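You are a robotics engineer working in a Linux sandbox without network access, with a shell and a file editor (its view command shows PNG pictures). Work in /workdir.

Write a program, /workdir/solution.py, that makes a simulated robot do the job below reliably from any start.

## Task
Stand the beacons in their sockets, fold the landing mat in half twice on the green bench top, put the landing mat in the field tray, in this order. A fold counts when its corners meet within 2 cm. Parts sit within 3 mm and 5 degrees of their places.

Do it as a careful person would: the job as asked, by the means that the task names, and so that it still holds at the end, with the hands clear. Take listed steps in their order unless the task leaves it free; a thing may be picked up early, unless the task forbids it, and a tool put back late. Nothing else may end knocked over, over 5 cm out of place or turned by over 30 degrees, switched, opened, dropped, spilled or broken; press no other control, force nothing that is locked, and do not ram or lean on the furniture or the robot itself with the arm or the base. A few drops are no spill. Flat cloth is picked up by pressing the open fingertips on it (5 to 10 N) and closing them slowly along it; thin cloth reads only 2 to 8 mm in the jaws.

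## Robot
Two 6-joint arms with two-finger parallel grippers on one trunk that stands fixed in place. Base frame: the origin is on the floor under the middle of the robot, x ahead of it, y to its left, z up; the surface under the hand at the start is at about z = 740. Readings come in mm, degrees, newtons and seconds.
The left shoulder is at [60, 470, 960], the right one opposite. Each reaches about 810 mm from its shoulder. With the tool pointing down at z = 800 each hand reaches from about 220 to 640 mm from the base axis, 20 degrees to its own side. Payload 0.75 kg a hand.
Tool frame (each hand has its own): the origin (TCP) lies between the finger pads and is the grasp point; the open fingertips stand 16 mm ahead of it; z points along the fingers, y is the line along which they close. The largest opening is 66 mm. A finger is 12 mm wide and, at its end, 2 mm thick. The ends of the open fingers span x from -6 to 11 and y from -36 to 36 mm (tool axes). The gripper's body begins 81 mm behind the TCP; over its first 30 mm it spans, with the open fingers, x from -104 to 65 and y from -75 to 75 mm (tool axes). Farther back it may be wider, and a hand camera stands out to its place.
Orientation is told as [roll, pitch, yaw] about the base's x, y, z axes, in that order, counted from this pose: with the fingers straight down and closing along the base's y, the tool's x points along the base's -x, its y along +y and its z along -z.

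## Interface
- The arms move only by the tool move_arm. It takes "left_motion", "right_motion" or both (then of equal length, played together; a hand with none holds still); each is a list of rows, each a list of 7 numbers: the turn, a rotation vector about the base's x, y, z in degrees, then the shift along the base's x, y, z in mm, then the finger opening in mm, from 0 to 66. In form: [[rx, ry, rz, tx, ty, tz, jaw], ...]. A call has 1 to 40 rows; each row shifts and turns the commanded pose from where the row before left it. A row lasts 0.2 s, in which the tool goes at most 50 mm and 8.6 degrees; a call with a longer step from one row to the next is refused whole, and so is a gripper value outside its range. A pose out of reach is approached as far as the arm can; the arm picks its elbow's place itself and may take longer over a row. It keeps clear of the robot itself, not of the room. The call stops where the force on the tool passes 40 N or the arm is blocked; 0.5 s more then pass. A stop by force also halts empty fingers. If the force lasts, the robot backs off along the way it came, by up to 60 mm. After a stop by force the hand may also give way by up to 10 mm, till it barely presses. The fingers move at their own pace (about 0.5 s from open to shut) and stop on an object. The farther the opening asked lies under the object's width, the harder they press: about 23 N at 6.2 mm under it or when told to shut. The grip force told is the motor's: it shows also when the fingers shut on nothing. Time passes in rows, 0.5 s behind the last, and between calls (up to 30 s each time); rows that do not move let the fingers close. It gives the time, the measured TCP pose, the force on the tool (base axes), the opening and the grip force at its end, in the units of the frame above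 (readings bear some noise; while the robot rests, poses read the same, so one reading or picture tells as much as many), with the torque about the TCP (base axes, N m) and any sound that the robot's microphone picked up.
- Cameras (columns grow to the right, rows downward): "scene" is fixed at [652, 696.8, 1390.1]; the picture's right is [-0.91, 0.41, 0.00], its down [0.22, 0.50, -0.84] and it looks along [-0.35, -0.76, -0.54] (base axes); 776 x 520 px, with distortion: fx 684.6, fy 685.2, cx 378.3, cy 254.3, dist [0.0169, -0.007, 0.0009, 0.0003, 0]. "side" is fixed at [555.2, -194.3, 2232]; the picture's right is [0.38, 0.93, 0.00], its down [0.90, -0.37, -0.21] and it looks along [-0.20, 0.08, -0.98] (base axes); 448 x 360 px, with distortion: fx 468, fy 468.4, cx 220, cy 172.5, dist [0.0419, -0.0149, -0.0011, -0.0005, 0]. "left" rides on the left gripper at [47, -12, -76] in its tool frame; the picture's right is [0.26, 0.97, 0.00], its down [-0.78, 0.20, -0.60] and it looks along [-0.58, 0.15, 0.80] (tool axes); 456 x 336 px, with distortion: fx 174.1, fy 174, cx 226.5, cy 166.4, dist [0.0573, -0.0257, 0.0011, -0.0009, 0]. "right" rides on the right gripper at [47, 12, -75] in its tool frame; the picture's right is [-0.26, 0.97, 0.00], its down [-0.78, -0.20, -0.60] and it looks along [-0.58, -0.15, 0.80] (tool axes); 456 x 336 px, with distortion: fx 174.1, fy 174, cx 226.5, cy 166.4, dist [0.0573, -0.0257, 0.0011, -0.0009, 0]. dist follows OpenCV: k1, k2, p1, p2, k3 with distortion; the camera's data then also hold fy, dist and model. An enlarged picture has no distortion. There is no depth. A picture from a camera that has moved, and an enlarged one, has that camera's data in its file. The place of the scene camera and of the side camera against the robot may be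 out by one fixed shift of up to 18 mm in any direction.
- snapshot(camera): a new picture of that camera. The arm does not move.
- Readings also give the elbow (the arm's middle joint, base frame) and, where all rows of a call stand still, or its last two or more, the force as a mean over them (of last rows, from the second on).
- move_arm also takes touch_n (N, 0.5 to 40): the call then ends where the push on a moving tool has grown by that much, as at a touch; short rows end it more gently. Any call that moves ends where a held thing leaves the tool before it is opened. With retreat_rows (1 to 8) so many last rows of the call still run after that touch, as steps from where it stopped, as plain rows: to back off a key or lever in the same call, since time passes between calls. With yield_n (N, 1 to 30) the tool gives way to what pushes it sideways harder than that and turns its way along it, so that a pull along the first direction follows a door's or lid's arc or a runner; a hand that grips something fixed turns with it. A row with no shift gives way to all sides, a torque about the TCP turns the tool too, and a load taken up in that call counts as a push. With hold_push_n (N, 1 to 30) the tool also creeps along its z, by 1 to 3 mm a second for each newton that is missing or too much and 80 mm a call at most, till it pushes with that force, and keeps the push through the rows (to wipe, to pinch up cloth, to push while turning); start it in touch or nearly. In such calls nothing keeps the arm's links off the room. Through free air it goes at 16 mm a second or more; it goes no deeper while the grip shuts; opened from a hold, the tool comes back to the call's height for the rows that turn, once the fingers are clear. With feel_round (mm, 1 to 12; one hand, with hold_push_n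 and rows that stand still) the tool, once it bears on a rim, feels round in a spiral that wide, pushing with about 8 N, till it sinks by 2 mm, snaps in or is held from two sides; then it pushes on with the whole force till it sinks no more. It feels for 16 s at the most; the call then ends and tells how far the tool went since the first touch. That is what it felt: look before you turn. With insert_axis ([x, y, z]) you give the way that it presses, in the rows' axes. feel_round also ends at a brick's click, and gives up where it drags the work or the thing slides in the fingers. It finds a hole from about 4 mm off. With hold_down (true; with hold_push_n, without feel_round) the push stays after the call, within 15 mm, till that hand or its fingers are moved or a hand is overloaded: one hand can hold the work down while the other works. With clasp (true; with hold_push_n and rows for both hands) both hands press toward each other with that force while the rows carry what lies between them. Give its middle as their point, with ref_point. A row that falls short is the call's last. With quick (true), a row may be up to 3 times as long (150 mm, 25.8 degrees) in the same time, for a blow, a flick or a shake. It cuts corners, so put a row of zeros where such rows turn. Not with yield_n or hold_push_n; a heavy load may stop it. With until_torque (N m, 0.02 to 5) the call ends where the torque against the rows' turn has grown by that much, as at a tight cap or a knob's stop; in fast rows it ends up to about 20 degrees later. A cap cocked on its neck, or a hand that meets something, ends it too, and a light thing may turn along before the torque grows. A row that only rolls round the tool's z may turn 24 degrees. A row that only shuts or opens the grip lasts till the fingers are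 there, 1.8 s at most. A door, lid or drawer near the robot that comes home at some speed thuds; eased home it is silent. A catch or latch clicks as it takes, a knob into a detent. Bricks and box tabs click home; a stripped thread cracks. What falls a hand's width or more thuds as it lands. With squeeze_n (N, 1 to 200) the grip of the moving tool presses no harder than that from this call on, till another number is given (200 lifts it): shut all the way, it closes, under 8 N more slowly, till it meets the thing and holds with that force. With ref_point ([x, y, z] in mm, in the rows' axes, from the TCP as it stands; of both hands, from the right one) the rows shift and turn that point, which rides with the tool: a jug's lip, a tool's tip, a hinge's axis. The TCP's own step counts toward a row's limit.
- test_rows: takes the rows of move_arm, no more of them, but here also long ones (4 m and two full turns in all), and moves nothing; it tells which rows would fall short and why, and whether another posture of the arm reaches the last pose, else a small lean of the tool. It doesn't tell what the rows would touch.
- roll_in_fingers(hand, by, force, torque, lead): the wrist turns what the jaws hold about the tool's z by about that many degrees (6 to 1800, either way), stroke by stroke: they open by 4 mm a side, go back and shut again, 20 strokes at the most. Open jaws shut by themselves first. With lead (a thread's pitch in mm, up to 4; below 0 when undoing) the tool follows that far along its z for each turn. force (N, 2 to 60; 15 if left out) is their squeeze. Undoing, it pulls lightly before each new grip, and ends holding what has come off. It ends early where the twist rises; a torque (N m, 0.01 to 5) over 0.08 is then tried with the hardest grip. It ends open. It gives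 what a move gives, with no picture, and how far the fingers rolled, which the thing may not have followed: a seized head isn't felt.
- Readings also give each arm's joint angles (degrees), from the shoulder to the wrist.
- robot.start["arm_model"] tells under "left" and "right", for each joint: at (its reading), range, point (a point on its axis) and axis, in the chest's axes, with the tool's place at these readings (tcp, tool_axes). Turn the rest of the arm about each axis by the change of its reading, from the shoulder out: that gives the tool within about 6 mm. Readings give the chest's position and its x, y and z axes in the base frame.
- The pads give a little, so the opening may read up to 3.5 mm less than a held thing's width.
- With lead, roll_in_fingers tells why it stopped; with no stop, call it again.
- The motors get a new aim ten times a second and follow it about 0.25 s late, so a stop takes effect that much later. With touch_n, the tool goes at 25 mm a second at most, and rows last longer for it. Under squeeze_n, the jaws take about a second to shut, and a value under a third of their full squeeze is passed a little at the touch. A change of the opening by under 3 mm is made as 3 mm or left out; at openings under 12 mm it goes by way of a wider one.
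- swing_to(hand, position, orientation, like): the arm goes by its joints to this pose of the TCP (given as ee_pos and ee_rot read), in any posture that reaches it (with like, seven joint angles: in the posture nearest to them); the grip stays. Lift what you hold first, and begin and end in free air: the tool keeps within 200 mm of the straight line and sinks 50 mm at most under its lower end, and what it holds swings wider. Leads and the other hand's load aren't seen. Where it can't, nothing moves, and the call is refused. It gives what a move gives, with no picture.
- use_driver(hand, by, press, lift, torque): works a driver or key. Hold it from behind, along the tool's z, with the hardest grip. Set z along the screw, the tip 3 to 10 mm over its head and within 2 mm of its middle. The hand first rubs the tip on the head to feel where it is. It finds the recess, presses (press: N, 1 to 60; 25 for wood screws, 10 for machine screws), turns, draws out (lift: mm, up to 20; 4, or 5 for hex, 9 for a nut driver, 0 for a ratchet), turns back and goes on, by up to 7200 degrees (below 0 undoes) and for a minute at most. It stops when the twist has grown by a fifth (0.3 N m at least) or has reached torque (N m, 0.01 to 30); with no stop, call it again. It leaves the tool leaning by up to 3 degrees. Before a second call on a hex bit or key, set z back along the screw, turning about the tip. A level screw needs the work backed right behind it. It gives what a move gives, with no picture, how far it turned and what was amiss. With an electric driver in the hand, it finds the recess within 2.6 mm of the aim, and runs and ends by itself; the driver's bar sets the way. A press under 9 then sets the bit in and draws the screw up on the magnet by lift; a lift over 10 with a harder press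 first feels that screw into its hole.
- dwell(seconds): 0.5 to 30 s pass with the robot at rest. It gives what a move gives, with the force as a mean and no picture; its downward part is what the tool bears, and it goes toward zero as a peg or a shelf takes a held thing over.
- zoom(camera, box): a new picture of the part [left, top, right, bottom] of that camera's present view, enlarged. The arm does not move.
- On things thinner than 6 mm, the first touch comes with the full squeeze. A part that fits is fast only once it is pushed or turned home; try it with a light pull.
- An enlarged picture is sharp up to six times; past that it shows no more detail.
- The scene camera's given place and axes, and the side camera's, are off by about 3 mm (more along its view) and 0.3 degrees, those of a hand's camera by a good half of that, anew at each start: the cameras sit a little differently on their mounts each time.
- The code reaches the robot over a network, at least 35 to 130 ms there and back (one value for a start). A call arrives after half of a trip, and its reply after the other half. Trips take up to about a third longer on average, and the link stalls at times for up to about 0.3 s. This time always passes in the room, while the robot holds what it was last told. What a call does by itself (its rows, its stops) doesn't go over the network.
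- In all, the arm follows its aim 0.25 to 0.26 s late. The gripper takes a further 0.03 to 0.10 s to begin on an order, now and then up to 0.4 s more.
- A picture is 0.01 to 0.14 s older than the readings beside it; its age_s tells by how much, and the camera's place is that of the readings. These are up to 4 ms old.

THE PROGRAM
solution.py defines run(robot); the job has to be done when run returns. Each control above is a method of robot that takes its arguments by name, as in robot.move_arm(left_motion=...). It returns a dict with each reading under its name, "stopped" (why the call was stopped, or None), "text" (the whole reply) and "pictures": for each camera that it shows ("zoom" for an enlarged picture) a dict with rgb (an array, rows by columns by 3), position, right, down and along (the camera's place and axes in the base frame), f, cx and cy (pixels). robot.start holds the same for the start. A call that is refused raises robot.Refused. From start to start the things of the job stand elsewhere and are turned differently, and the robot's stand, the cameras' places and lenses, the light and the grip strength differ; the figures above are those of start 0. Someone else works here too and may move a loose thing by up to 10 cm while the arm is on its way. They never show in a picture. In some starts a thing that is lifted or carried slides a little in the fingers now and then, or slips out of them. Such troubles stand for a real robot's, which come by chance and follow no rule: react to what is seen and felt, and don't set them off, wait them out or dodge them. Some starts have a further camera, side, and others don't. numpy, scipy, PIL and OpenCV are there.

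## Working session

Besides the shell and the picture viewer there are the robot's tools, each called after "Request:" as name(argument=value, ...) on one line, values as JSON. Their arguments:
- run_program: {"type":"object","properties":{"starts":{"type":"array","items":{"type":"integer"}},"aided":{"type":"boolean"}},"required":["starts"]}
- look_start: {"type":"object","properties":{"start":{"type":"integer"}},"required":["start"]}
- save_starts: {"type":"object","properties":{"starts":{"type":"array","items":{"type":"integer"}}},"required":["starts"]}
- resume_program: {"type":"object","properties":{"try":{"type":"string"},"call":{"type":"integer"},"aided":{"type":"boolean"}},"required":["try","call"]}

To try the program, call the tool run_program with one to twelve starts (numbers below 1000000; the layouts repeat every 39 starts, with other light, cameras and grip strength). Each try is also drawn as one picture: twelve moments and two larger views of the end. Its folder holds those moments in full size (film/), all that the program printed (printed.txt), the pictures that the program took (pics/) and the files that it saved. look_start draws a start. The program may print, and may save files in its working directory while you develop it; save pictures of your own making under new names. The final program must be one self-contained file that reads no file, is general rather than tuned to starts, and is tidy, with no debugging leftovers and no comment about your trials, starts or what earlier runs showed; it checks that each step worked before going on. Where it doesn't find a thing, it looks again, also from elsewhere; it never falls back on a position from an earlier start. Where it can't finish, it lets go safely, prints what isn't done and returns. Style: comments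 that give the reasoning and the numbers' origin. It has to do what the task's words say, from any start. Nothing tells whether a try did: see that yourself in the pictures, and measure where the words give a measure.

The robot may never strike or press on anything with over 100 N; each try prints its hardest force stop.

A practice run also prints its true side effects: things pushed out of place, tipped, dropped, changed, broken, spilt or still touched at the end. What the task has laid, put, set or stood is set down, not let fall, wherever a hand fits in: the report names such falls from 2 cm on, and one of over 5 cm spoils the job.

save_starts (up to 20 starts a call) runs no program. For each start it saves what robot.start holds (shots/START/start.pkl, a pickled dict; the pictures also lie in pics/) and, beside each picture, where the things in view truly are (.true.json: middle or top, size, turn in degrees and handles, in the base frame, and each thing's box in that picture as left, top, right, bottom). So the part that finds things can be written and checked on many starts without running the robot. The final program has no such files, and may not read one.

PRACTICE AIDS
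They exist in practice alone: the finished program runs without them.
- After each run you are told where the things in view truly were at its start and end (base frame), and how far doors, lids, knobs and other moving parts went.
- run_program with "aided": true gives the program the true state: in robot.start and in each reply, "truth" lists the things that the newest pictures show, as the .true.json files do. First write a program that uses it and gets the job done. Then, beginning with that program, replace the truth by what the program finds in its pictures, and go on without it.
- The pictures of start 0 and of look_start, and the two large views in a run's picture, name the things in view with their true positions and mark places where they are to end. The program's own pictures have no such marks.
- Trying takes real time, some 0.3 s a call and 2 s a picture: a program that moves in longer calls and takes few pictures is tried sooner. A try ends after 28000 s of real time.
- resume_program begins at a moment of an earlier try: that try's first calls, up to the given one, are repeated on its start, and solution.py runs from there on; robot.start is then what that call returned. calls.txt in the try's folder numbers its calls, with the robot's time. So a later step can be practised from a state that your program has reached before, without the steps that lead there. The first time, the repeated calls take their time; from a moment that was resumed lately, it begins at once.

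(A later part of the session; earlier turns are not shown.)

```bash
cd /workdir && cat dev/h.py dev/e14.py src/50_pinch.py
```

```text
Z3 = np.zeros(3)
K = dict(zip(SIDES, (1, -1)))
LAY = {0: [235, 317], 1: [301, 219], 2: [263, 219], 3: [249, 216], 4: [242, 228], 5: [283, 242], 6: [208, 274], 7: [300, 297], 8: [257, 231], 9: [269, 239], 10: [345, 335], 11: [281, 293], 12: [201, 255], 13: [211, 231], 14: [307, 235], 15: [272, 247], 16: [251, 296], 17: [324, 262], 18: [315, 384], 19: [282, 221], 20: [311, 267], 21: [257, 369], 22: [222, 349], 23: [212, 223], 24: [341, 282], 25: [266, 253], 26: [334, 302], 27: [250, 227], 28: [202, 240], 29: [334, 375], 30: [252, 274], 31: [259, 214], 32: [218, 221], 33: [268, 329], 34: [344, 340], 35: [261, 271], 36: [222, 293], 37: [350, 337], 38: [238, 198]}
def which(robot):
    t = robot.start['truth']; t = t['things'] if isinstance(t, dict) else t
    c = np.array([m for m in t if m['name'] == 'landing mat'][0]['own_corners'])[0, :2]
    return min(LAY, key=lambda k: norm(c - LAY[k]))
def corner_near(view, guess, radius=60):
    mat = Mat(Plan([view], guess.tip - 120, guess.tip + 120))
    if mat.outline is None: return guess
    near = norm(mat.outline - guess.tip) < radius
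    if not near.any(): return guess
    c = mat.corner_at(int(np.where(near, -mat.outline @ guess.inward, -1e9).argmax()))
    save_plan('corner', mat.plan, [mat.outline, [c.tip + 40 * c.port, c.tip, c.tip + 40 * c.starboard]], [guess.tip])
    say('  corner d%d' % DEV['n'], rnd(c.tip), 'was', rnd(guess.tip), 'angle', rnd(np.degrees(np.arccos(c.port @ c.starboard))))
    return c
def corner_hold(side, c):
    k = K[side]; hi = heading_of(c.inward)
    return Hold(c.tip + INSET * way(hi - 45 * k), way(hi + 45 * k), hi - 45 * k).within_reach(side)
def edge_near(view, hold):
    plan = Plan([view], hold.edge - 110, hold.edge + 110); mat = Mat(plan)
    if mat.outline is None: return hold
    d = mat.outline - hold.edge
    ok = (np.abs(d @ left_of(hold.inward)) < 9) & (np.abs(d @ hold.inward) < 25) & (plan.at(morph(plan.known, cv2.MORPH_ERODE, 3), mat.outline) > 0.5)
    save_plan('edge', plan, [mat.outline], [hold.edge])
    if ok.sum() < 8: return hold
    off = np.percentile(d[ok] @ hold.inward, 20); say('  edge d%d off %.1f' % (DEV['n'], off))
    return hold._replace(edge=hold.edge + off * hold.inward)
def shots(rig, tag, low, high, hands=(), marks=None, **extra):
    views = [rig.fixed_view(n, box(low, high)) for n in rig.fixed] + [rig.hand_view(s, marks)[0] for s in hands]
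    keep(tag, rig, views, **extra); return views
def near_corners(mat):
    cs = sorted(mat.corners(), key=lambda c: c.tip[0])[:2]; cs.sort(key=lambda c: -c.tip[1])
    return dict(zip(SIDES, cs))
def square(tip, inward): return Corner(np.array(tip[:2], float), way(heading_of(inward) + 45), way(heading_of(inward) - 45))
def holding(rig):
    lost = [s for s in SIDES if rig.opening(s) < 0.9]
    if lost: raise Trouble('lost ' + str(lost))
def run(robot):
    try: job(robot)
    except Trouble as t: say('GAVE UP', t); print('GAVE UP', t)

def predrag(rig, room, mat):
    corners = near_corners(mat)
    need = {s: 8 - stand_clearance(corner_hold(s, corners[s]).pose()) for s in SIDES}
    if max(need.values()) < 0: return False
    far = sorted(sorted(mat.corners(), key=lambda c: c.tip[0])[2:], key=lambda c: -c.tip[1])
    point = far[0].tip + 85 * unit(far[1].tip - far[0].tip) + 26 * unit(corners['left'].tip - far[0].tip)
    d = unit(sum(max(need[s], 0) * unit(point - corners[s].tip) for s in SIDES))
    point = at_height(point, BENCH + 1); end = point + at_height(d * (max(need.values()) + 22) / d[0], 0); side = 'left'
    pose = tips_at(point, reaching(side, end, tool_axes(heading_of(point - SHOULDER[side]))).R)
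    rig.go({side: pose.shifted(100 * UP)}, step=48.0, jaws={side: 14}); rig.hand_view(side, room.marks)
    rig.go({side: pose.shifted(45 * UP)}); rig.go({side: pose.shifted(16 * UP)})
    rig.hold_still([side], 10, hold_push_n=4, insert_axis=DOWN)
    rig.go({side: rig.pose(side).shifted(end - point)}, step=10.0, hold_push_n=4, insert_axis=DOWN)
    rig.lift([side], 85, 30.0)
    say('PREDRAG', rnd(list(need.values())), rnd(point), rnd(end))
    return True
def fold_over(rig, room, corners, offsets, axes, longest, flop, width, tag, truth):
    def over(d, h):
        a, b = (corners[s].tip for s in SIDES); along = unit(a - b)
        back = left_of(along) * np.sign(left_of(along) @ corners['left'].inward + left_of(along) @ corners['right'].inward)
        extra = max(0.0, norm(a - b) - offsets['left'] - offsets['right'] - longest) / 2
        return {s: reaching(s, at_height(corners[s].tip - K[s] * (offsets[s] + extra) * along + (d + flop) * back, BENCH + h), axes(s, along), tag == 'F2' and s == 'right') for s in SIDES}
    def path(pts, **kw):
        rig.follow({s: [over(*p)[s] for p in pts] for s in SIDES}, **kw); holding(rig)
    r = width - 14; arc = lambda a: (width - flop - r * np.cos(np.radians(a)), r * np.sin(np.radians(a)))
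    for pts in ([arc(100), arc(80)], [arc(50)]):
        path(pts, step=25)
        views = {s: rig.hand_view(s, room.marks)[0] for s in SIDES}
        keep(tag + 'look', rig, list(views.values()), guess={s: tuple(corners[s]) for s in SIDES})
        for s in SIDES:
            c = corner_near(views[s], corners[s], 45); t = truth(s)
            say('AIM', tag, s, 'seen-true', rnd(c.tip - t) if t is not None else None)
            corners[s] = square(c.tip if t is None or norm(c.tip - t) < 10 else t, corners[s].inward)
    path([arc(28), (5, 30)], step=18); path([(0, 16)]); rig.settle(over(0, 8), within=2.5, degrees=2, tries=2); holding(rig)
    keep(tag + 'before', rig, [rig.hand_view(s)[0] for s in SIDES])
    tips = np.array([rig.tips(s) for s in SIDES]) - [0, 0, 740]; say(tag + 'BEFORE', rnd(own()), 'tips', rnd(tips), 'aim', rnd([corners[s].tip for s in SIDES]), 'off', rnd(list(offsets.values())))
    rig.set_jaws(dict.fromkeys(SIDES, 16))
    rig.lift(SIDES, 80, 20.0)
    keep(tag + 'above', rig, [rig.hand_view(s)[0] for s in SIDES])
    rig.park()
    return tips
def opened(): return [m for m in DEV['truth'] if m['name'] == 'landing mat'][0]['lies_open']
def report(tag):
    t = own(); say(tag, rnd(t - [*t[:, :2].mean(0), 0]), 'at', rnd(t[:, :2].mean(0)), 'spread', rnd(spread(t)), 'flat', rnd(spread(t[:, :2])), 'open', opened())
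STARTS = [38, 13, 18, 12, 0, 4, 5, 10, 29, 31, 21, 9]
def job(robot):
    n = STARTS.index(which(robot)); DEV['quiet'] = True
    XH, wiggle = (620, 520, 620)[n % 3], n % 3 == 2
    inset2, jaws2, push2 = (20, 14)[n // 6], (46, 60)[n % 2], (10, 17)[n // 2 % 2]
    say('VAR', XH, wiggle, inset2, jaws2, push2)
    rig = Rig(robot); room = Room(rig); room.survey(); set_frame(room, room.look_at_mat())
    Beacons(rig, room).run(); say('BEACONS done', rig.readings['clock'])
    rig.park(); mat = room.look_at_mat()
    for _ in range(3):
        if not predrag(rig, room, mat): break
        rig.park(); mat = room.look_at_mat()
    corners = near_corners(mat); got = {}; offsets = {}
    for s in ('right', 'left'):
        def refine(view, hold):
            corners[s] = corner_near(view, corners[s]); return corner_hold(s, corners[s])
        for attempt in range(3):
            got[s] = pinch(rig, room, s, corner_hold(s, corners[s]), refine)
            if got[s]: break
        else: raise Trouble('P1')
        offsets[s] = (got[s][1] - corners[s].tip) @ way(got[s][0].heading)
        room.cloth = room.cloth[norm(room.cloth[:, :2] - corners[s].tip) > 220]
    room.cloth = room.cloth[:0]
    yc = 80; longest = MAT - sum(offsets.values()) - 3
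    def both(x, h, slack=0, dy=0): return {s: reaching(s, np.array([x, yc + dy + k * (longest - slack) / 2, BENCH + h]), tool_axes(-90 * k)) for s, k in K.items()}
    def path(pts, **kw): rig.follow({s: [both(*p)[s] for p in pts] for s in SIDES}, **kw); holding(rig)
    rig.go({s: rig.pose(s).shifted([30, 0, 130]) for s in SIDES}, step=30)
    path([(420, 300, 20), (480, 385, 10), (XH, 380)], step=30); rig.hold_still(SIDES, 6)
    rig.fixed_view('side', box((200, -200), (400, 300))); t = own(); say('HANG', rnd(t), rnd(norm(t[2] - t[3])))
    path([(XH - 15, 312), (XH - 165, 160)], step=30)
    rig.fixed_view('side', box((200, -200), (400, 300))); t = own(); say('TOUCH', rnd(t[2:]), rnd(norm(t[2] - t[3])))
    xs = np.linspace(XH - 165, 240, 7)[1:]
    path([(x, 145, 0, 16 * (-1)**j * wiggle * (j < 5)) for j, x in enumerate(xs)], step=25)
    shots(rig, 'laid', (350, -160), (560, 320), SIDES, room.marks); t = own()
    say('LAID', rnd(t[2:]), 'spacing', rnd(norm(t[2] - t[3])))
    corners = {'left': square(t[3], [-1, -1]), 'right': square(t[2], [-1, 1])}
    tips = fold_over(rig, room, corners, offsets, lambda s, along: tool_axes(heading_of(-K[s] * along)), longest, 12, 161, 'F1', lambda s: own()[3 if s == 'left' else 2, :2])
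    mat = room.look_at_mat((200, -200), (600, 340)); shots(rig, 'fold1', (270, -130), (520, 290)); t = own()
    say('FOLD1', rnd(t), 'err', rnd(t[0] - t[3]), rnd(t[1] - t[2]), 'rel tips', rnd(t[:2] - tips), 'open', opened())
    # fold 2
    cs = sorted(mat.corners(), key=lambda c: c.tip[1]); right, left = (sorted(c, key=lambda c: c.tip[0]) for c in (cs[:2], cs[2:]))
    inward = unit(left[0].tip + left[1].tip - right[0].tip - right[1].tip); across = -left_of(inward); hd = heading_of(across)
    stack = (min(t[1, :2] @ across, t[2, :2] @ across) - inset2) * across + min(t[1, :2] @ inward, t[2, :2] @ inward) * inward
    for lean in range(14, 46, 2):
        holds = {'left': Hold(right[0].tip + (INSET + 1) * across, inward, hd, lean), 'right': Hold(stack, inward, hd, -max(0, lean - 28) / 2, jaws2)}
        gap = gap_between(holds['left'].pose(), holds['right'].pose())
        if gap > 24 and reach_to_spare('left', holds['left'].pose()) > 15: break
    say('F2 holds', rnd([h.edge for h in holds.values()]), lean, 'gap', rnd(gap), 'spare', rnd([reach_to_spare(s, holds[s].pose()) for s in SIDES]), 'stand', rnd(stand_clearance(holds['left'].pose())))
    got = {}
    for s in ('right', 'left'):
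        rig.go({s: holds[s].pose(130).shifted([0, 110 * K[s], 0])}, step=48.0)
        def refine(view, hold): keep('P3' + s, rig, [view], hold=tuple(hold)); return edge_near(view, hold)
        for attempt in range(2):
            got[s] = pinch(rig, room, s, holds[s], refine, push2 if s == 'right' else 10)
            if got[s]: break
        else: raise Trouble('P3')
        room.cloth = room.cloth[room.cloth[:, 1] > 100]
    room.cloth = room.cloth[:0]; shots(rig, 'P3held', (380, -150), (520, -20), SIDES); say('P3 rel', rnd(own()[1:3] - rig.tips('right') + [0, 0, 740]))
    offsets = {'left': (got['left'][1] - right[0].tip) @ across, 'right': ((t[1, :2] + t[2, :2]) / 2 - got['right'][1]) @ across}
    longest = norm(got['left'][1] - got['right'][1])
    axes = lambda s, along: tool_axes(heading_of(-along), holds[s].lean)
    def pair(y, h):
        x = max(got['left'][1][0], 295)
        return {s: reaching(s, np.array([x + (s == 'right') * longest, y, BENCH + h]), axes(s, np.array([-1.0, 0]))) for s in SIDES}
    def path2(pts, **kw): rig.follow({s: [pair(*p)[s] for p in pts] for s in SIDES}, **kw); holding(rig)
    y0 = got['left'][1][1]
    path2([(y0 - 10, 70), (-165, 150)], step=20); shots(rig, 'dragged', (260, -200), (520, 120), SIDES); say('DRAGGED', rnd(own()), 'rel', rnd(own()[1:3] - rig.tips('right') + [0, 0, 740]))
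    t = own(); end = (t[0, :2] + t[3, :2]) / 2
    corners = {'right': square(end, [-1, -1]), 'left': square(end - [norm(left[0].tip - left[1].tip), 0], [1, -1])}
    tips = fold_over(rig, room, corners, offsets, axes, longest, 12, 152, 'F2', lambda s: (own()[0, :2] + own()[3, :2]) / 2 if s == 'right' else None)
    mat = room.look_at_mat((220, -220), (560, 180)); t = own(); c = t[:, :2].mean(0); shots(rig, 'fold2', c - [190, 190], c + 40)
    say('F2 rel tips', rnd(t[1:3] - tips[1])); report('FOLD2')
    if spread(t) > 75: raise Trouble('fold 2')
    cs = sorted(mat.corners(), key=lambda c: c.tip[1]); ex = unit(max(cs[:2], key=lambda c: c.tip[0]).tip - min(cs[:2], key=lambda c: c.tip[0]).tip); ex = way(np.clip(heading_of(ex), -15, 15)); ey = left_of(ex)
    to = (12.0, 0.0, 12.0)[n // 4]
    for j in range(3):
        t = own()[:, :2]
        if spread(t) < 15: break
        out, other = (ex, ey) if np.ptp(t @ ex) > np.ptp(t @ ey) else (ey, ex)
        if n >= 8:
            i, k = max(itertools.combinations(range(4), 2), key=lambda p: norm(t[p[0]] - t[p[1]])); out = unit(t[i] - t[k]); out = out * np.sign(out @ (ex + ey)); other = left_of(out); other = other * np.sign(other @ (ex + ey))
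        a, b = t @ out, t @ other
        heading = heading_of(other * np.sign(other @ way(-40)))
        hold = Hold(a.max() * out + (b.mean() - 7) * other, -out, heading, 0, float(np.clip(np.ptp(a) + OUTSIDE + 10, 26, 64))).within_reach('left')
        squeeze(rig, room, 'left', hold, lambda view, hold: keep('gather', rig, [view]) or hold, 10, to)
        o = rig.opening('left')
        if to == 0: rig.go({'left': rig.pose('left').shifted(4 * UP)}); rig.set_jaws({'left': 14})
        rig.lift(['left'], 70, 20.0); rig.park(); c = own()[:, :2].mean(0); shots(rig, 'gathered', c - [190, 190], c + 40)
        say('GATHER out', rnd(out, 1), 'jaws', rnd(hold.jaws), 'lean', hold.lean, 'to', to, 'o', o); report('  ->')
    if n % 2:
        t = own(); p = at_height(t[t[:, 2].argmax(), :2] - 5 * (ex + ey), BENCH); pose = reaching('left', p, tool_axes(-45))
        rig.go({'left': pose.shifted(80 * UP)}, step=48.0, jaws={'left': 12}); rig.go({'left': pose.shifted(35 * UP)}); rig.hold_still(['left'], 16, hold_push_n=9, insert_axis=DOWN)
        rig.lift(['left'], 80, 20.0); rig.park(); shots(rig, 'pressed', c - [190, 190], c + 40); report('PRESSED')
    mat = room.look_at_mat((220, -220), (560, 180)); cs = sorted(mat.corners(), key=lambda c: c.tip[1]); spine, free = (np.mean([c.tip for c in some], 0) for some in (cs[:2], cs[2:]))
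    inward = ey; hold = Hold(spine, inward, heading_of(ex)); depth = (free - spine) @ ey
    for attempt in range(2):
        if pinch(rig, room, 'right', hold._replace(jaws=(46, 58)[attempt]), edge_near): break
    else: raise Trouble('spine')
    room.cloth = room.cloth[:0]; room.look_at_tray(); tray = room.tray; side = left_of(tray.ahead); R = tool_axes(heading_of(tray.ahead))
    at = lambda along, h: {'right': tips_at(at_height(tray.middle + along * side, BENCH + h), R)}
    H = (45, 60)[n % 2]; reach = (depth - 38) / 2 + 12
    rig.follow({'right': [at(a, h)['right'] for a, h in ((215, H), (150, H), (0, H), (-reach + 15, 35))]}, step=15)
    rig.settle(at(-reach - 12, 14), within=3, degrees=2)
    say('CARRIED', rig.opening('right')); rig.set_jaws({'right': 20}); rig.lift(['right'], 80, 20.0)
    rig.park(); shots(rig, 'end', tray.middle - 140, tray.middle + 140); report('END'); say('tray', rnd(tray.middle))


# ---------------------------------------------------------------- taking hold of cloth

PINCH_JAWS = 46.0      # narrower pinches only push the cloth together; wider ones crease more of it
OUTSIDE = 4.0          # the outer finger stands on the bench, this far off the edge
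INSET = 13.0           # from a corner along its edge: the whole 12 mm finger stays on the cloth
CLOTH = 0.9            # held cloth reads 1.1 to 2.2 mm, empty jaws read 0
OUTWARD = {"left": 1, "right": -1}


class Hold(NamedTuple):
    """A pinch across an edge: a point on the edge, the direction into the cloth, and the hand's stance."""
    edge: np.ndarray
    inward: np.ndarray
    heading: float
    lean: float = 0.0
    jaws: float = PINCH_JAWS

    def pose(self, height=0.0):
        middle = self.edge + (self.jaws / 2 - OUTSIDE) * self.inward
        return tips_at(at_height(middle, BENCH + 1 + height), tool_axes(self.heading, self.lean))

    def within_reach(self, side):
        """The same pinch with the least lean that lets the arm get there."""
        return min((self._replace(lean=lean) for lean in range(-40, 46, 5)),
                   key=lambda hold: abs(hold.lean) + 20 * max(0, 18 - reach_to_spare(side, hold.pose())))


def squeeze(rig, room, side, hold, refine, push=10, to=0.0):
    """Come down on an edge, press and close to the opening `to`. `refine` may better the hold
    from the hand's picture. Returns the hold as it was taken."""
    over = lambda height: {side: hold.pose(height)}
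    rig.lift([side], max(0.0, BENCH + 70 - rig.tips(side)[2]))
    rig.go(over(80), step=48.0, jaws={side: hold.jaws}, squeeze_n=20)
    hold = refine(rig.hand_view(side, room.marks)[0], hold)
    rig.go(over(40))
    rig.go(over(22))
    rig.hand_view(side, room.marks)
    # Both fingertips must land together, so the closing line has to be level within a degree.
    for height in (16, 12, 9):
        rig.go(over(height))
    # The soft arm needs some 25 mm of creep to cross the gap and build up the push.
    rig.hold_still([side], 13, hold_push_n=push, hold_down=True, insert_axis=DOWN)
    say('  DOWN', side, 'off', rnd(hold.pose().R.T @ (rig.pose(side).p - hold.pose().p), 1), 'level %.1f' % np.degrees(rig.pose(side).R[2, 1]))  #DEV
    rig.play({side: [(np.zeros(3), np.zeros(3), to)] * 2}, hold_push_n=push, insert_axis=DOWN)
    return hold


def pinch(rig, room, side, hold, refine, push=10):
    """Pinch an edge and ease off the bench; returns the hold and where the fingertips closed, or
    None if they are empty."""
    hold = squeeze(rig, room, side, hold, refine, push)
    tips = rig.tips(side)
    if rig.readings[side + "_finger_force"] < 12:      # the gripper stopped at the first touch
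        rig.play({side: [(np.zeros(3), np.zeros(3), jaw) for jaw in (3.5, 0)]})
    rig.lift([side], 22, 11.0)
    say('PINCH', side, rig.opening(side), 'g', rig.readings[side + "_finger_force"])  #DEV
    return (hold, tips[:2]) if rig.opening(side) > CLOTH else None
```

Request:
run_program(starts=[77,52,57,51,39,43,44,49,68,70,60,48], aided=true)

```text
start 77: the program ran to its end; ended at 195 s after 189 calls; force stops 0; side effects: landing mat is still touched; picture: runs/020_start77/film.png
truly, at the start (base frame, mm): landing beacon middle [330.0, -351.0, 769.0], turned -96.0 degrees; landing beacon middle [505.0, -340.0, 769.0], turned -62.0 degrees; landing beacon middle [472.0, -124.0, 769.0], turned 8.0 degrees; landing mat middle [395.0, 24.0, 746.0], its own corners [[238.0, 198.0, 740.0], [202.0, -137.0, 752.0], [521.0, 8.0, 741.0], [595.0, 154.0, 740.0]], 81% lying open; green bench top top [548.0, -220.0, 740.0], turned -90.0 degrees; field tray top [426.0, -545.0, 744.0], turned -90.0 degrees; field tray middle [399.0, -545.0, 754.0], turned -90.0 degrees
truly, at the end (base frame, mm): landing beacon middle [273.0, -618.0, 773.0], turned -95.0 degrees; landing beacon middle [273.0, -546.0, 773.0], turned -61.0 degrees; landing beacon middle [274.0, -474.0, 773.0], turned 8.0 degrees; landing mat middle [394.0, 65.0, 745.0], its own corners [[217.0, 232.0, 740.0], [266.0, -110.0, 747.0], [503.0, 60.0, 741.0], [569.0, 224.0, 741.0]], 82% lying open; green bench top top [548.0, -220.0, 740.0], turned -90.0 degrees; field tray top [426.0, -545.0, 744.0], turned -90.0 degrees
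GAVE UP P1

start 52: the program ran to its end; ended at 327 s after 313 calls; force stops 0; side effects: none; picture: runs/020_start52/film.png
truly, at the start (base frame, mm): landing beacon middle [292.0, -180.0, 769.0], turned -70.0 degrees; landing beacon middle [579.0, -245.0, 769.0], turned -143.0 degrees; landing beacon middle [560.0, -151.0, 769.0], turned 153.0 degrees; landing mat middle [435.0, 163.0, 746.0], its own corners [[211.0, 231.0, 740.0], [354.0, -75.0, 753.0], [552.0, 215.0, 741.0], [539.0, 379.0, 740.0]], 82% lying open; green bench top top [548.0, -120.0, 740.0], turned -90.0 degrees; field tray top [426.0, -445.0, 744.0], turned -90.0 degrees; field tray middle [399.0, -445.0, 754.0], turned -90.0 degrees
truly, at the end (base frame, mm): landing beacon middle [273.0, -517.0, 773.0], turned -71.0 degrees; landing beacon middle [274.0, -445.0, 773.0], turned -142.0 degrees; landing beacon middle [274.0, -373.0, 773.0], turned 153.0 degrees; landing mat middle [427.0, -470.0, 750.0], its own corners [[465.0, -435.0, 744.0], [482.0, -432.0, 764.0], [473.0, -425.0, 749.0], [473.0, -436.0, 744.0]], 14% lying open; green bench top top [548.0, -120.0, 740.0], turned -90.0 degrees; field tray top [426.0, -445.0, 744.0], turned -90.0 degrees; field tray middle [399.0, -445.0, 754.0], turned -90.0 degrees

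start 57: the program ran to its end; ended at 233 s after 221 calls; force stops 0; side effects: landing mat is still touched; picture: runs/020_start57/film.png
truly, at the start (base frame, mm): landing beacon middle [400.0, -185.0, 769.0], turned 49.0 degrees; landing beacon middle [471.0, -207.0, 769.0], turned -140.0 degrees; landing beacon middle [638.0, -199.0, 769.0], turned 74.0 degrees; landing mat middle [429.0, 180.0, 746.0], its own corners [[315.0, 384.0, 740.0], [204.0, 67.0, 753.0], [548.0, 135.0, 741.0], [653.0, 262.0, 740.0]], 81% lying open; green bench top top [548.0, -120.0, 740.0], turned -90.0 degrees; field tray top [426.0, -445.0, 744.0], turned -90.0 degrees; field tray middle [399.0, -445.0, 754.0], turned -90.0 degrees
truly, at the end (base frame, mm): landing beacon middle [274.0, -517.0, 773.0], turned 47.0 degrees; landing beacon middle [274.0, -444.0, 773.0], turned -141.0 degrees; landing beacon middle [274.0, -372.0, 773.0], turned 74.0 degrees; landing mat middle [406.0, 55.0, 745.0], its own corners [[442.0, 222.0, 754.0], [484.0, -70.0, 756.0], [486.0, -68.0, 742.0], [454.0, 229.0, 741.0]], 41% lying open; green bench top top [548.0, -120.0, 740.0], turned -90.0 degrees; field tray top [427.0, -445.0, 744.0], turned -90.0 degrees; field tray middle [400.0, -445.0, 754.0], turned -90.0 degrees
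GAVE UP P3

start 51: the program ran to its end; ended at 262 s after 259 calls; force stops 0; side effects: landing mat is still touched; picture: runs/020_start51/film.png
truly, at the start (base frame, mm): landing beacon middle [507.0, -319.0, 769.0], turned 130.0 degrees; landing beacon middle [622.0, -275.0, 769.0], turned -75.0 degrees; landing beacon middle [505.0, -183.0, 769.0], turned 117.0 degrees; landing mat middle [377.0, 101.0, 746.0], its own corners [[201.0, 255.0, 740.0], [204.0, -82.0, 752.0], [505.0, 99.0, 741.0], [561.0, 255.0, 740.0]], 80% lying open; green bench top top [548.0, -170.0, 740.0], turned -90.0 degrees; field tray top [426.0, -495.0, 744.0], turned -90.0 degrees; field tray middle [399.0, -495.0, 754.0], turned -90.0 degrees
truly, at the end (base frame, mm): landing beacon middle [263.0, -561.0, 773.0], turned 130.0 degrees; landing beacon middle [269.0, -416.0, 773.0], turned -77.0 degrees; landing beacon middle [266.0, -487.0, 773.0], turned 118.0 degrees; landing mat middle [413.0, 58.0, 746.0], its own corners [[459.0, 222.0, 749.0], [473.0, -58.0, 759.0], [492.0, -63.0, 740.0], [470.0, 221.0, 749.0]], 38% lying open; green bench top top [548.0, -170.0, 740.0], turned -90.0 degrees; field tray top [418.0, -494.0, 744.0], turned -92.0 degrees; field tray middle [391.0, -493.0, 754.0], turned -92.0 degrees
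GAVE UP P3

start 39: the program ran to its end; ended at 379 s after 342 calls; force stops 2, the hardest at 166 N; side effects: none; picture: runs/020_start39/film.png
truly, at the start (base frame, mm): landing beacon middle [464.0, -194.0, 769.0], turned 178.0 degrees; landing beacon middle [345.0, -174.0, 769.0], turned -137.0 degrees; landing beacon middle [533.0, -145.0, 769.0], turned -57.0 degrees; landing mat middle [437.0, 200.0, 746.0], its own corners [[235.0, 317.0, 740.0], [302.0, -12.0, 751.0], [562.0, 222.0, 741.0], [588.0, 385.0, 740.0]], 82% lying open; green bench top top [548.0, -120.0, 740.0], turned -90.0 degrees; field tray top [426.0, -445.0, 744.0], turned -90.0 degrees; field tray middle [399.0, -445.0, 754.0], turned -90.0 degrees
truly, at the end (base frame, mm): landing beacon middle [286.0, -661.0, 773.0], turned 174.0 degrees; landing beacon middle [282.0, -733.0, 773.0], turned -140.0 degrees; landing beacon middle [289.0, -589.0, 773.0], turned -61.0 degrees; landing mat middle [438.0, -481.0, 746.0], its own corners [[451.0, -462.0, 741.0], [430.0, -473.0, 745.0], [449.0, -448.0, 744.0], [447.0, -422.0, 742.0]], 9% lying open; green bench top top [548.0, -120.0, 740.0], turned -90.0 degrees; field tray top [439.0, -668.0, 744.0], turned -93.0 degrees; field tray middle [412.0, -667.0, 754.0], turned -93.0 degrees

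start 43: the program ran to its end; ended at 302 s after 312 calls; force stops 4, the hardest at 48 N; side effects: landing mat is still touched; picture: runs/020_start43/film.png
truly, at the start (base frame, mm): landing beacon middle [278.0, -213.0, 769.0], turned -107.0 degrees; landing beacon middle [379.0, -223.0, 769.0], turned 135.0 degrees; landing beacon middle [469.0, -201.0, 769.0], turned -175.0 degrees; landing mat middle [437.0, 97.0, 746.0], its own corners [[242.0, 228.0, 740.0], [289.0, -107.0, 751.0], [562.0, 111.0, 741.0], [599.0, 272.0, 740.0]], 82% lying open; green bench top top [548.0, -170.0, 740.0], turned -90.0 degrees; field tray top [426.0, -495.0, 744.0], turned -90.0 degrees; field tray middle [399.0, -495.0, 754.0], turned -90.0 degrees
truly, at the end (base frame, mm): landing beacon middle [353.0, -453.0, 773.0], turned -72.0 degrees; landing beacon middle [401.0, -506.0, 773.0], turned -152.0 degrees; landing beacon middle [304.0, -400.0, 773.0], turned -96.0 degrees; landing mat middle [407.0, 93.0, 744.0], its own corners [[206.0, 233.0, 740.0], [305.0, -104.0, 746.0], [516.0, 97.0, 741.0], [557.0, 289.0, 740.0]], 86% lying open; green bench top top [548.0, -170.0, 740.0], turned -90.0 degrees; field tray top [465.0, -350.0, 744.0], turned -48.0 degrees; field tray middle [445.0, -368.0, 754.0], turned -48.0 degrees
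Trying again: the beacon is not in the fingers
Trying again: the beacon is not in the fingers
Trying again: the beacon is not in the fingers
Trying again: the beacon is not in the fingers
Trying again: the beacon is not in the fingers
Trying again: the beacon is not in the fingers
GAVE UP P1

start 44: the program ran to its end; ended at 240 s after 228 calls; force stops 0; side effects: landing mat is still touched; picture: runs/020_start44/film.png
truly, at the start (base frame, mm): landing beacon middle [367.0, -181.0, 769.0], turned -42.0 degrees; landing beacon middle [456.0, -305.0, 769.0], turned -67.0 degrees; landing beacon middle [582.0, -232.0, 769.0], turned 104.0 degrees; landing mat middle [465.0, 95.0, 746.0], its own corners [[283.0, 242.0, 740.0], [300.0, -95.0, 753.0], [592.0, 98.0, 741.0], [642.0, 254.0, 740.0]], 82% lying open; green bench top top [548.0, -170.0, 740.0], turned -90.0 degrees; field tray top [426.0, -495.0, 744.0], turned -90.0 degrees; field tray middle [399.0, -495.0, 754.0], turned -90.0 degrees
truly, at the end (base frame, mm): landing beacon middle [274.0, -474.0, 773.0], turned -43.0 degrees; landing beacon middle [273.0, -544.0, 773.0], turned -61.0 degrees; landing beacon middle [277.0, -402.0, 773.0], turned 102.0 degrees; landing mat middle [386.0, 68.0, 747.0], its own corners [[429.0, 236.0, 749.0], [455.0, -60.0, 764.0], [466.0, -56.0, 755.0], [448.0, 234.0, 740.0]], 38% lying open; green bench top top [548.0, -170.0, 740.0], turned -90.0 degrees; field tray top [428.0, -477.0, 744.0], turned -92.0 degrees; field tray middle [401.0, -477.0, 754.0], turned -92.0 degrees
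Trying again: the beacon is no longer where it stood
GAVE UP P3

start 49: the program ran to its end; ended at 229 s after 217 calls; force stops 0; side effects: landing mat is still touched; picture: runs/020_start49/film.png
truly, at the start (base frame, mm): landing beacon middle [255.0, -115.0, 769.0], turned 94.0 degrees; landing beacon middle [442.0, -183.0, 769.0], turned -176.0 degrees; landing beacon middle [318.0, -227.0, 769.0], turned -79.0 degrees; landing mat middle [477.0, 141.0, 746.0], its own corners [[345.0, 335.0, 740.0], [264.0, 8.0, 752.0], [601.0, 107.0, 741.0], [693.0, 244.0, 740.0]], 82% lying open; green bench top top [548.0, -120.0, 740.0], turned -90.0 degrees; field tray top [426.0, -445.0, 744.0], turned -90.0 degrees; field tray middle [399.0, -445.0, 754.0], turned -90.0 degrees
truly, at the end (base frame, mm): landing beacon middle [276.0, -374.0, 773.0], turned 154.0 degrees; landing beacon middle [275.0, -445.0, 773.0], turned -177.0 degrees; landing beacon middle [275.0, -517.0, 773.0], turned -79.0 degrees; landing mat middle [391.0, 56.0, 747.0], its own corners [[454.0, 217.0, 745.0], [433.0, -75.0, 756.0], [437.0, -73.0, 758.0], [450.0, 223.0, 740.0]], 37% lying open; green bench top top [548.0, -120.0, 740.0], turned -90.0 degrees; field tray top [428.0, -446.0, 744.0], turned -90.0 degrees; field tray middle [401.0, -446.0, 754.0], turned -90.0 degrees
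GAVE UP P3

start 68: the program ran to its end; ended at 217 s after 224 calls; force stops 1, the hardest at 40 N; side effects: landing mat is still touched; picture: runs/020_start68/film.png
truly, at the start (base frame, mm): landing beacon middle [286.0, -241.0, 769.0], turned -70.0 degrees; landing beacon middle [449.0, -238.0, 769.0], turned 136.0 degrees; landing beacon middle [536.0, -140.0, 769.0], turned -163.0 degrees; landing mat middle [466.0, 183.0, 746.0], its own corners [[334.0, 375.0, 740.0], [253.0, 49.0, 753.0], [589.0, 150.0, 741.0], [682.0, 286.0, 740.0]], 81% lying open; green bench top top [548.0, -120.0, 740.0], turned -90.0 degrees; field tray top [426.0, -445.0, 744.0], turned -90.0 degrees; field tray middle [399.0, -445.0, 754.0], turned -90.0 degrees
truly, at the end (base frame, mm): landing beacon middle [276.0, -517.0, 773.0], turned -74.0 degrees; landing beacon middle [276.0, -445.0, 773.0], turned 135.0 degrees; landing beacon middle [277.0, -373.0, 773.0], turned 180.0 degrees; landing mat middle [377.0, 68.0, 744.0], its own corners [[417.0, 241.0, 743.0], [463.0, -53.0, 757.0], [460.0, -51.0, 741.0], [433.0, 237.0, 740.0]], 37% lying open; green bench top top [548.0, -120.0, 740.0], turned -90.0 degrees; field tray top [429.0, -445.0, 744.0], turned -90.0 degrees; field tray middle [402.0, -445.0, 754.0], turned -90.0 degrees
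Trying again: the beacon is no longer where it stood
GAVE UP P3

start 70: the program ran to its end; ended at 129 s after 131 calls; force stops 0; side effects: landing mat is still touched; picture: runs/020_start70/film.png
truly, at the start (base frame, mm): landing beacon middle [471.0, -223.0, 769.0], turned -65.0 degrees; landing beacon middle [469.0, -142.0, 769.0], turned 3.0 degrees; landing beacon middle [273.0, -230.0, 769.0], turned 86.0 degrees; landing mat middle [482.0, 142.0, 746.0], its own corners [[259.0, 214.0, 740.0], [394.0, -94.0, 752.0], [600.0, 190.0, 741.0], [590.0, 355.0, 740.0]], 82% lying open; green bench top top [548.0, -120.0, 740.0], turned -90.0 degrees; field tray top [426.0, -445.0, 744.0], turned -90.0 degrees; field tray middle [399.0, -445.0, 754.0], turned -90.0 degrees
truly, at the end (base frame, mm): landing beacon middle [274.0, -444.0, 773.0], turned -35.0 degrees; landing beacon middle [273.0, -372.0, 773.0], turned 8.0 degrees; landing beacon middle [274.0, -517.0, 773.0], turned 86.0 degrees; landing mat middle [620.0, 69.0, 985.0], its own corners [[624.0, 255.0, 1111.0], [626.0, -86.0, 1130.0], [698.0, -42.0, 837.0], [610.0, 219.0, 791.0]], 9% lying open; green bench top top [548.0, -120.0, 740.0], turned -90.0 degrees; field tray top [426.0, -445.0, 744.0], turned -90.0 degrees; two-way radio middle [763.0, 400.0, 832.0], turned -94.0 degrees
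GAVE UP lost ['left']

start 60: the program ran to its end; ended at 247 s after 239 calls; force stops 0; side effects: landing mat is still touched; picture: runs/020_start60/film.png
truly, at the start (base frame, mm): landing beacon middle [500.0, -187.0, 769.0], turned 93.0 degrees; landing beacon middle [564.0, -182.0, 769.0], turned -140.0 degrees; landing beacon middle [487.0, -261.0, 769.0], turned -71.0 degrees; landing mat middle [423.0, 203.0, 746.0], its own corners [[257.0, 369.0, 740.0], [239.0, 32.0, 753.0], [551.0, 193.0, 741.0], [616.0, 344.0, 740.0]], 81% lying open; green bench top top [548.0, -120.0, 740.0], turned -90.0 degrees; field tray top [426.0, -445.0, 744.0], turned -90.0 degrees; field tray middle [399.0, -445.0, 754.0], turned -90.0 degrees
truly, at the end (base frame, mm): landing beacon middle [273.0, -445.0, 773.0], turned 94.0 degrees; landing beacon middle [273.0, -372.0, 773.0], turned -139.0 degrees; landing beacon middle [273.0, -517.0, 773.0], turned -103.0 degrees; landing mat middle [352.0, 29.0, 749.0], its own corners [[339.0, 171.0, 749.0], [399.0, -90.0, 764.0], [467.0, -104.0, 741.0], [357.0, 163.0, 766.0]], 35% lying open; green bench top top [548.0, -120.0, 740.0], turned -90.0 degrees; field tray top [426.0, -445.0, 744.0], turned -90.0 degrees; field tray middle [399.0, -445.0, 754.0], turned -90.0 degrees
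GAVE UP P3

start 48: the program ran to its end; ended at 223 s after 224 calls; force stops 0; side effects: landing mat is still touched; picture: runs/020_start48/film.png
truly, at the start (base frame, mm): landing beacon middle [294.0, -92.0, 769.0], turned 140.0 degrees; landing beacon middle [513.0, -254.0, 769.0], turned 99.0 degrees; landing beacon middle [426.0, -226.0, 769.0], turned -106.0 degrees; landing mat middle [489.0, 154.0, 746.0], its own corners [[269.0, 239.0, 740.0], [394.0, -79.0, 752.0], [609.0, 198.0, 741.0], [607.0, 362.0, 740.0]], 82% lying open; green bench top top [548.0, -120.0, 740.0], turned -90.0 degrees; field tray top [426.0, -445.0, 744.0], turned -90.0 degrees; field tray middle [399.0, -445.0, 754.0], turned -90.0 degrees
truly, at the end (base frame, mm): landing beacon middle [274.0, -371.0, 773.0], turned 139.0 degrees; landing beacon middle [273.0, -444.0, 773.0], turned 98.0 degrees; landing beacon middle [273.0, -516.0, 773.0], turned -106.0 degrees; landing mat middle [368.0, 91.0, 744.0], its own corners [[405.0, 255.0, 760.0], [403.0, -45.0, 758.0], [421.0, -27.0, 747.0], [415.0, 261.0, 740.0]], 36% lying open; green bench top top [548.0, -120.0, 740.0], turned -90.0 degrees; field tray top [426.0, -444.0, 744.0], turned -90.0 degrees; field tray middle [399.0, -444.0, 754.0], turned -90.0 degrees
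GAVE UP P3
```

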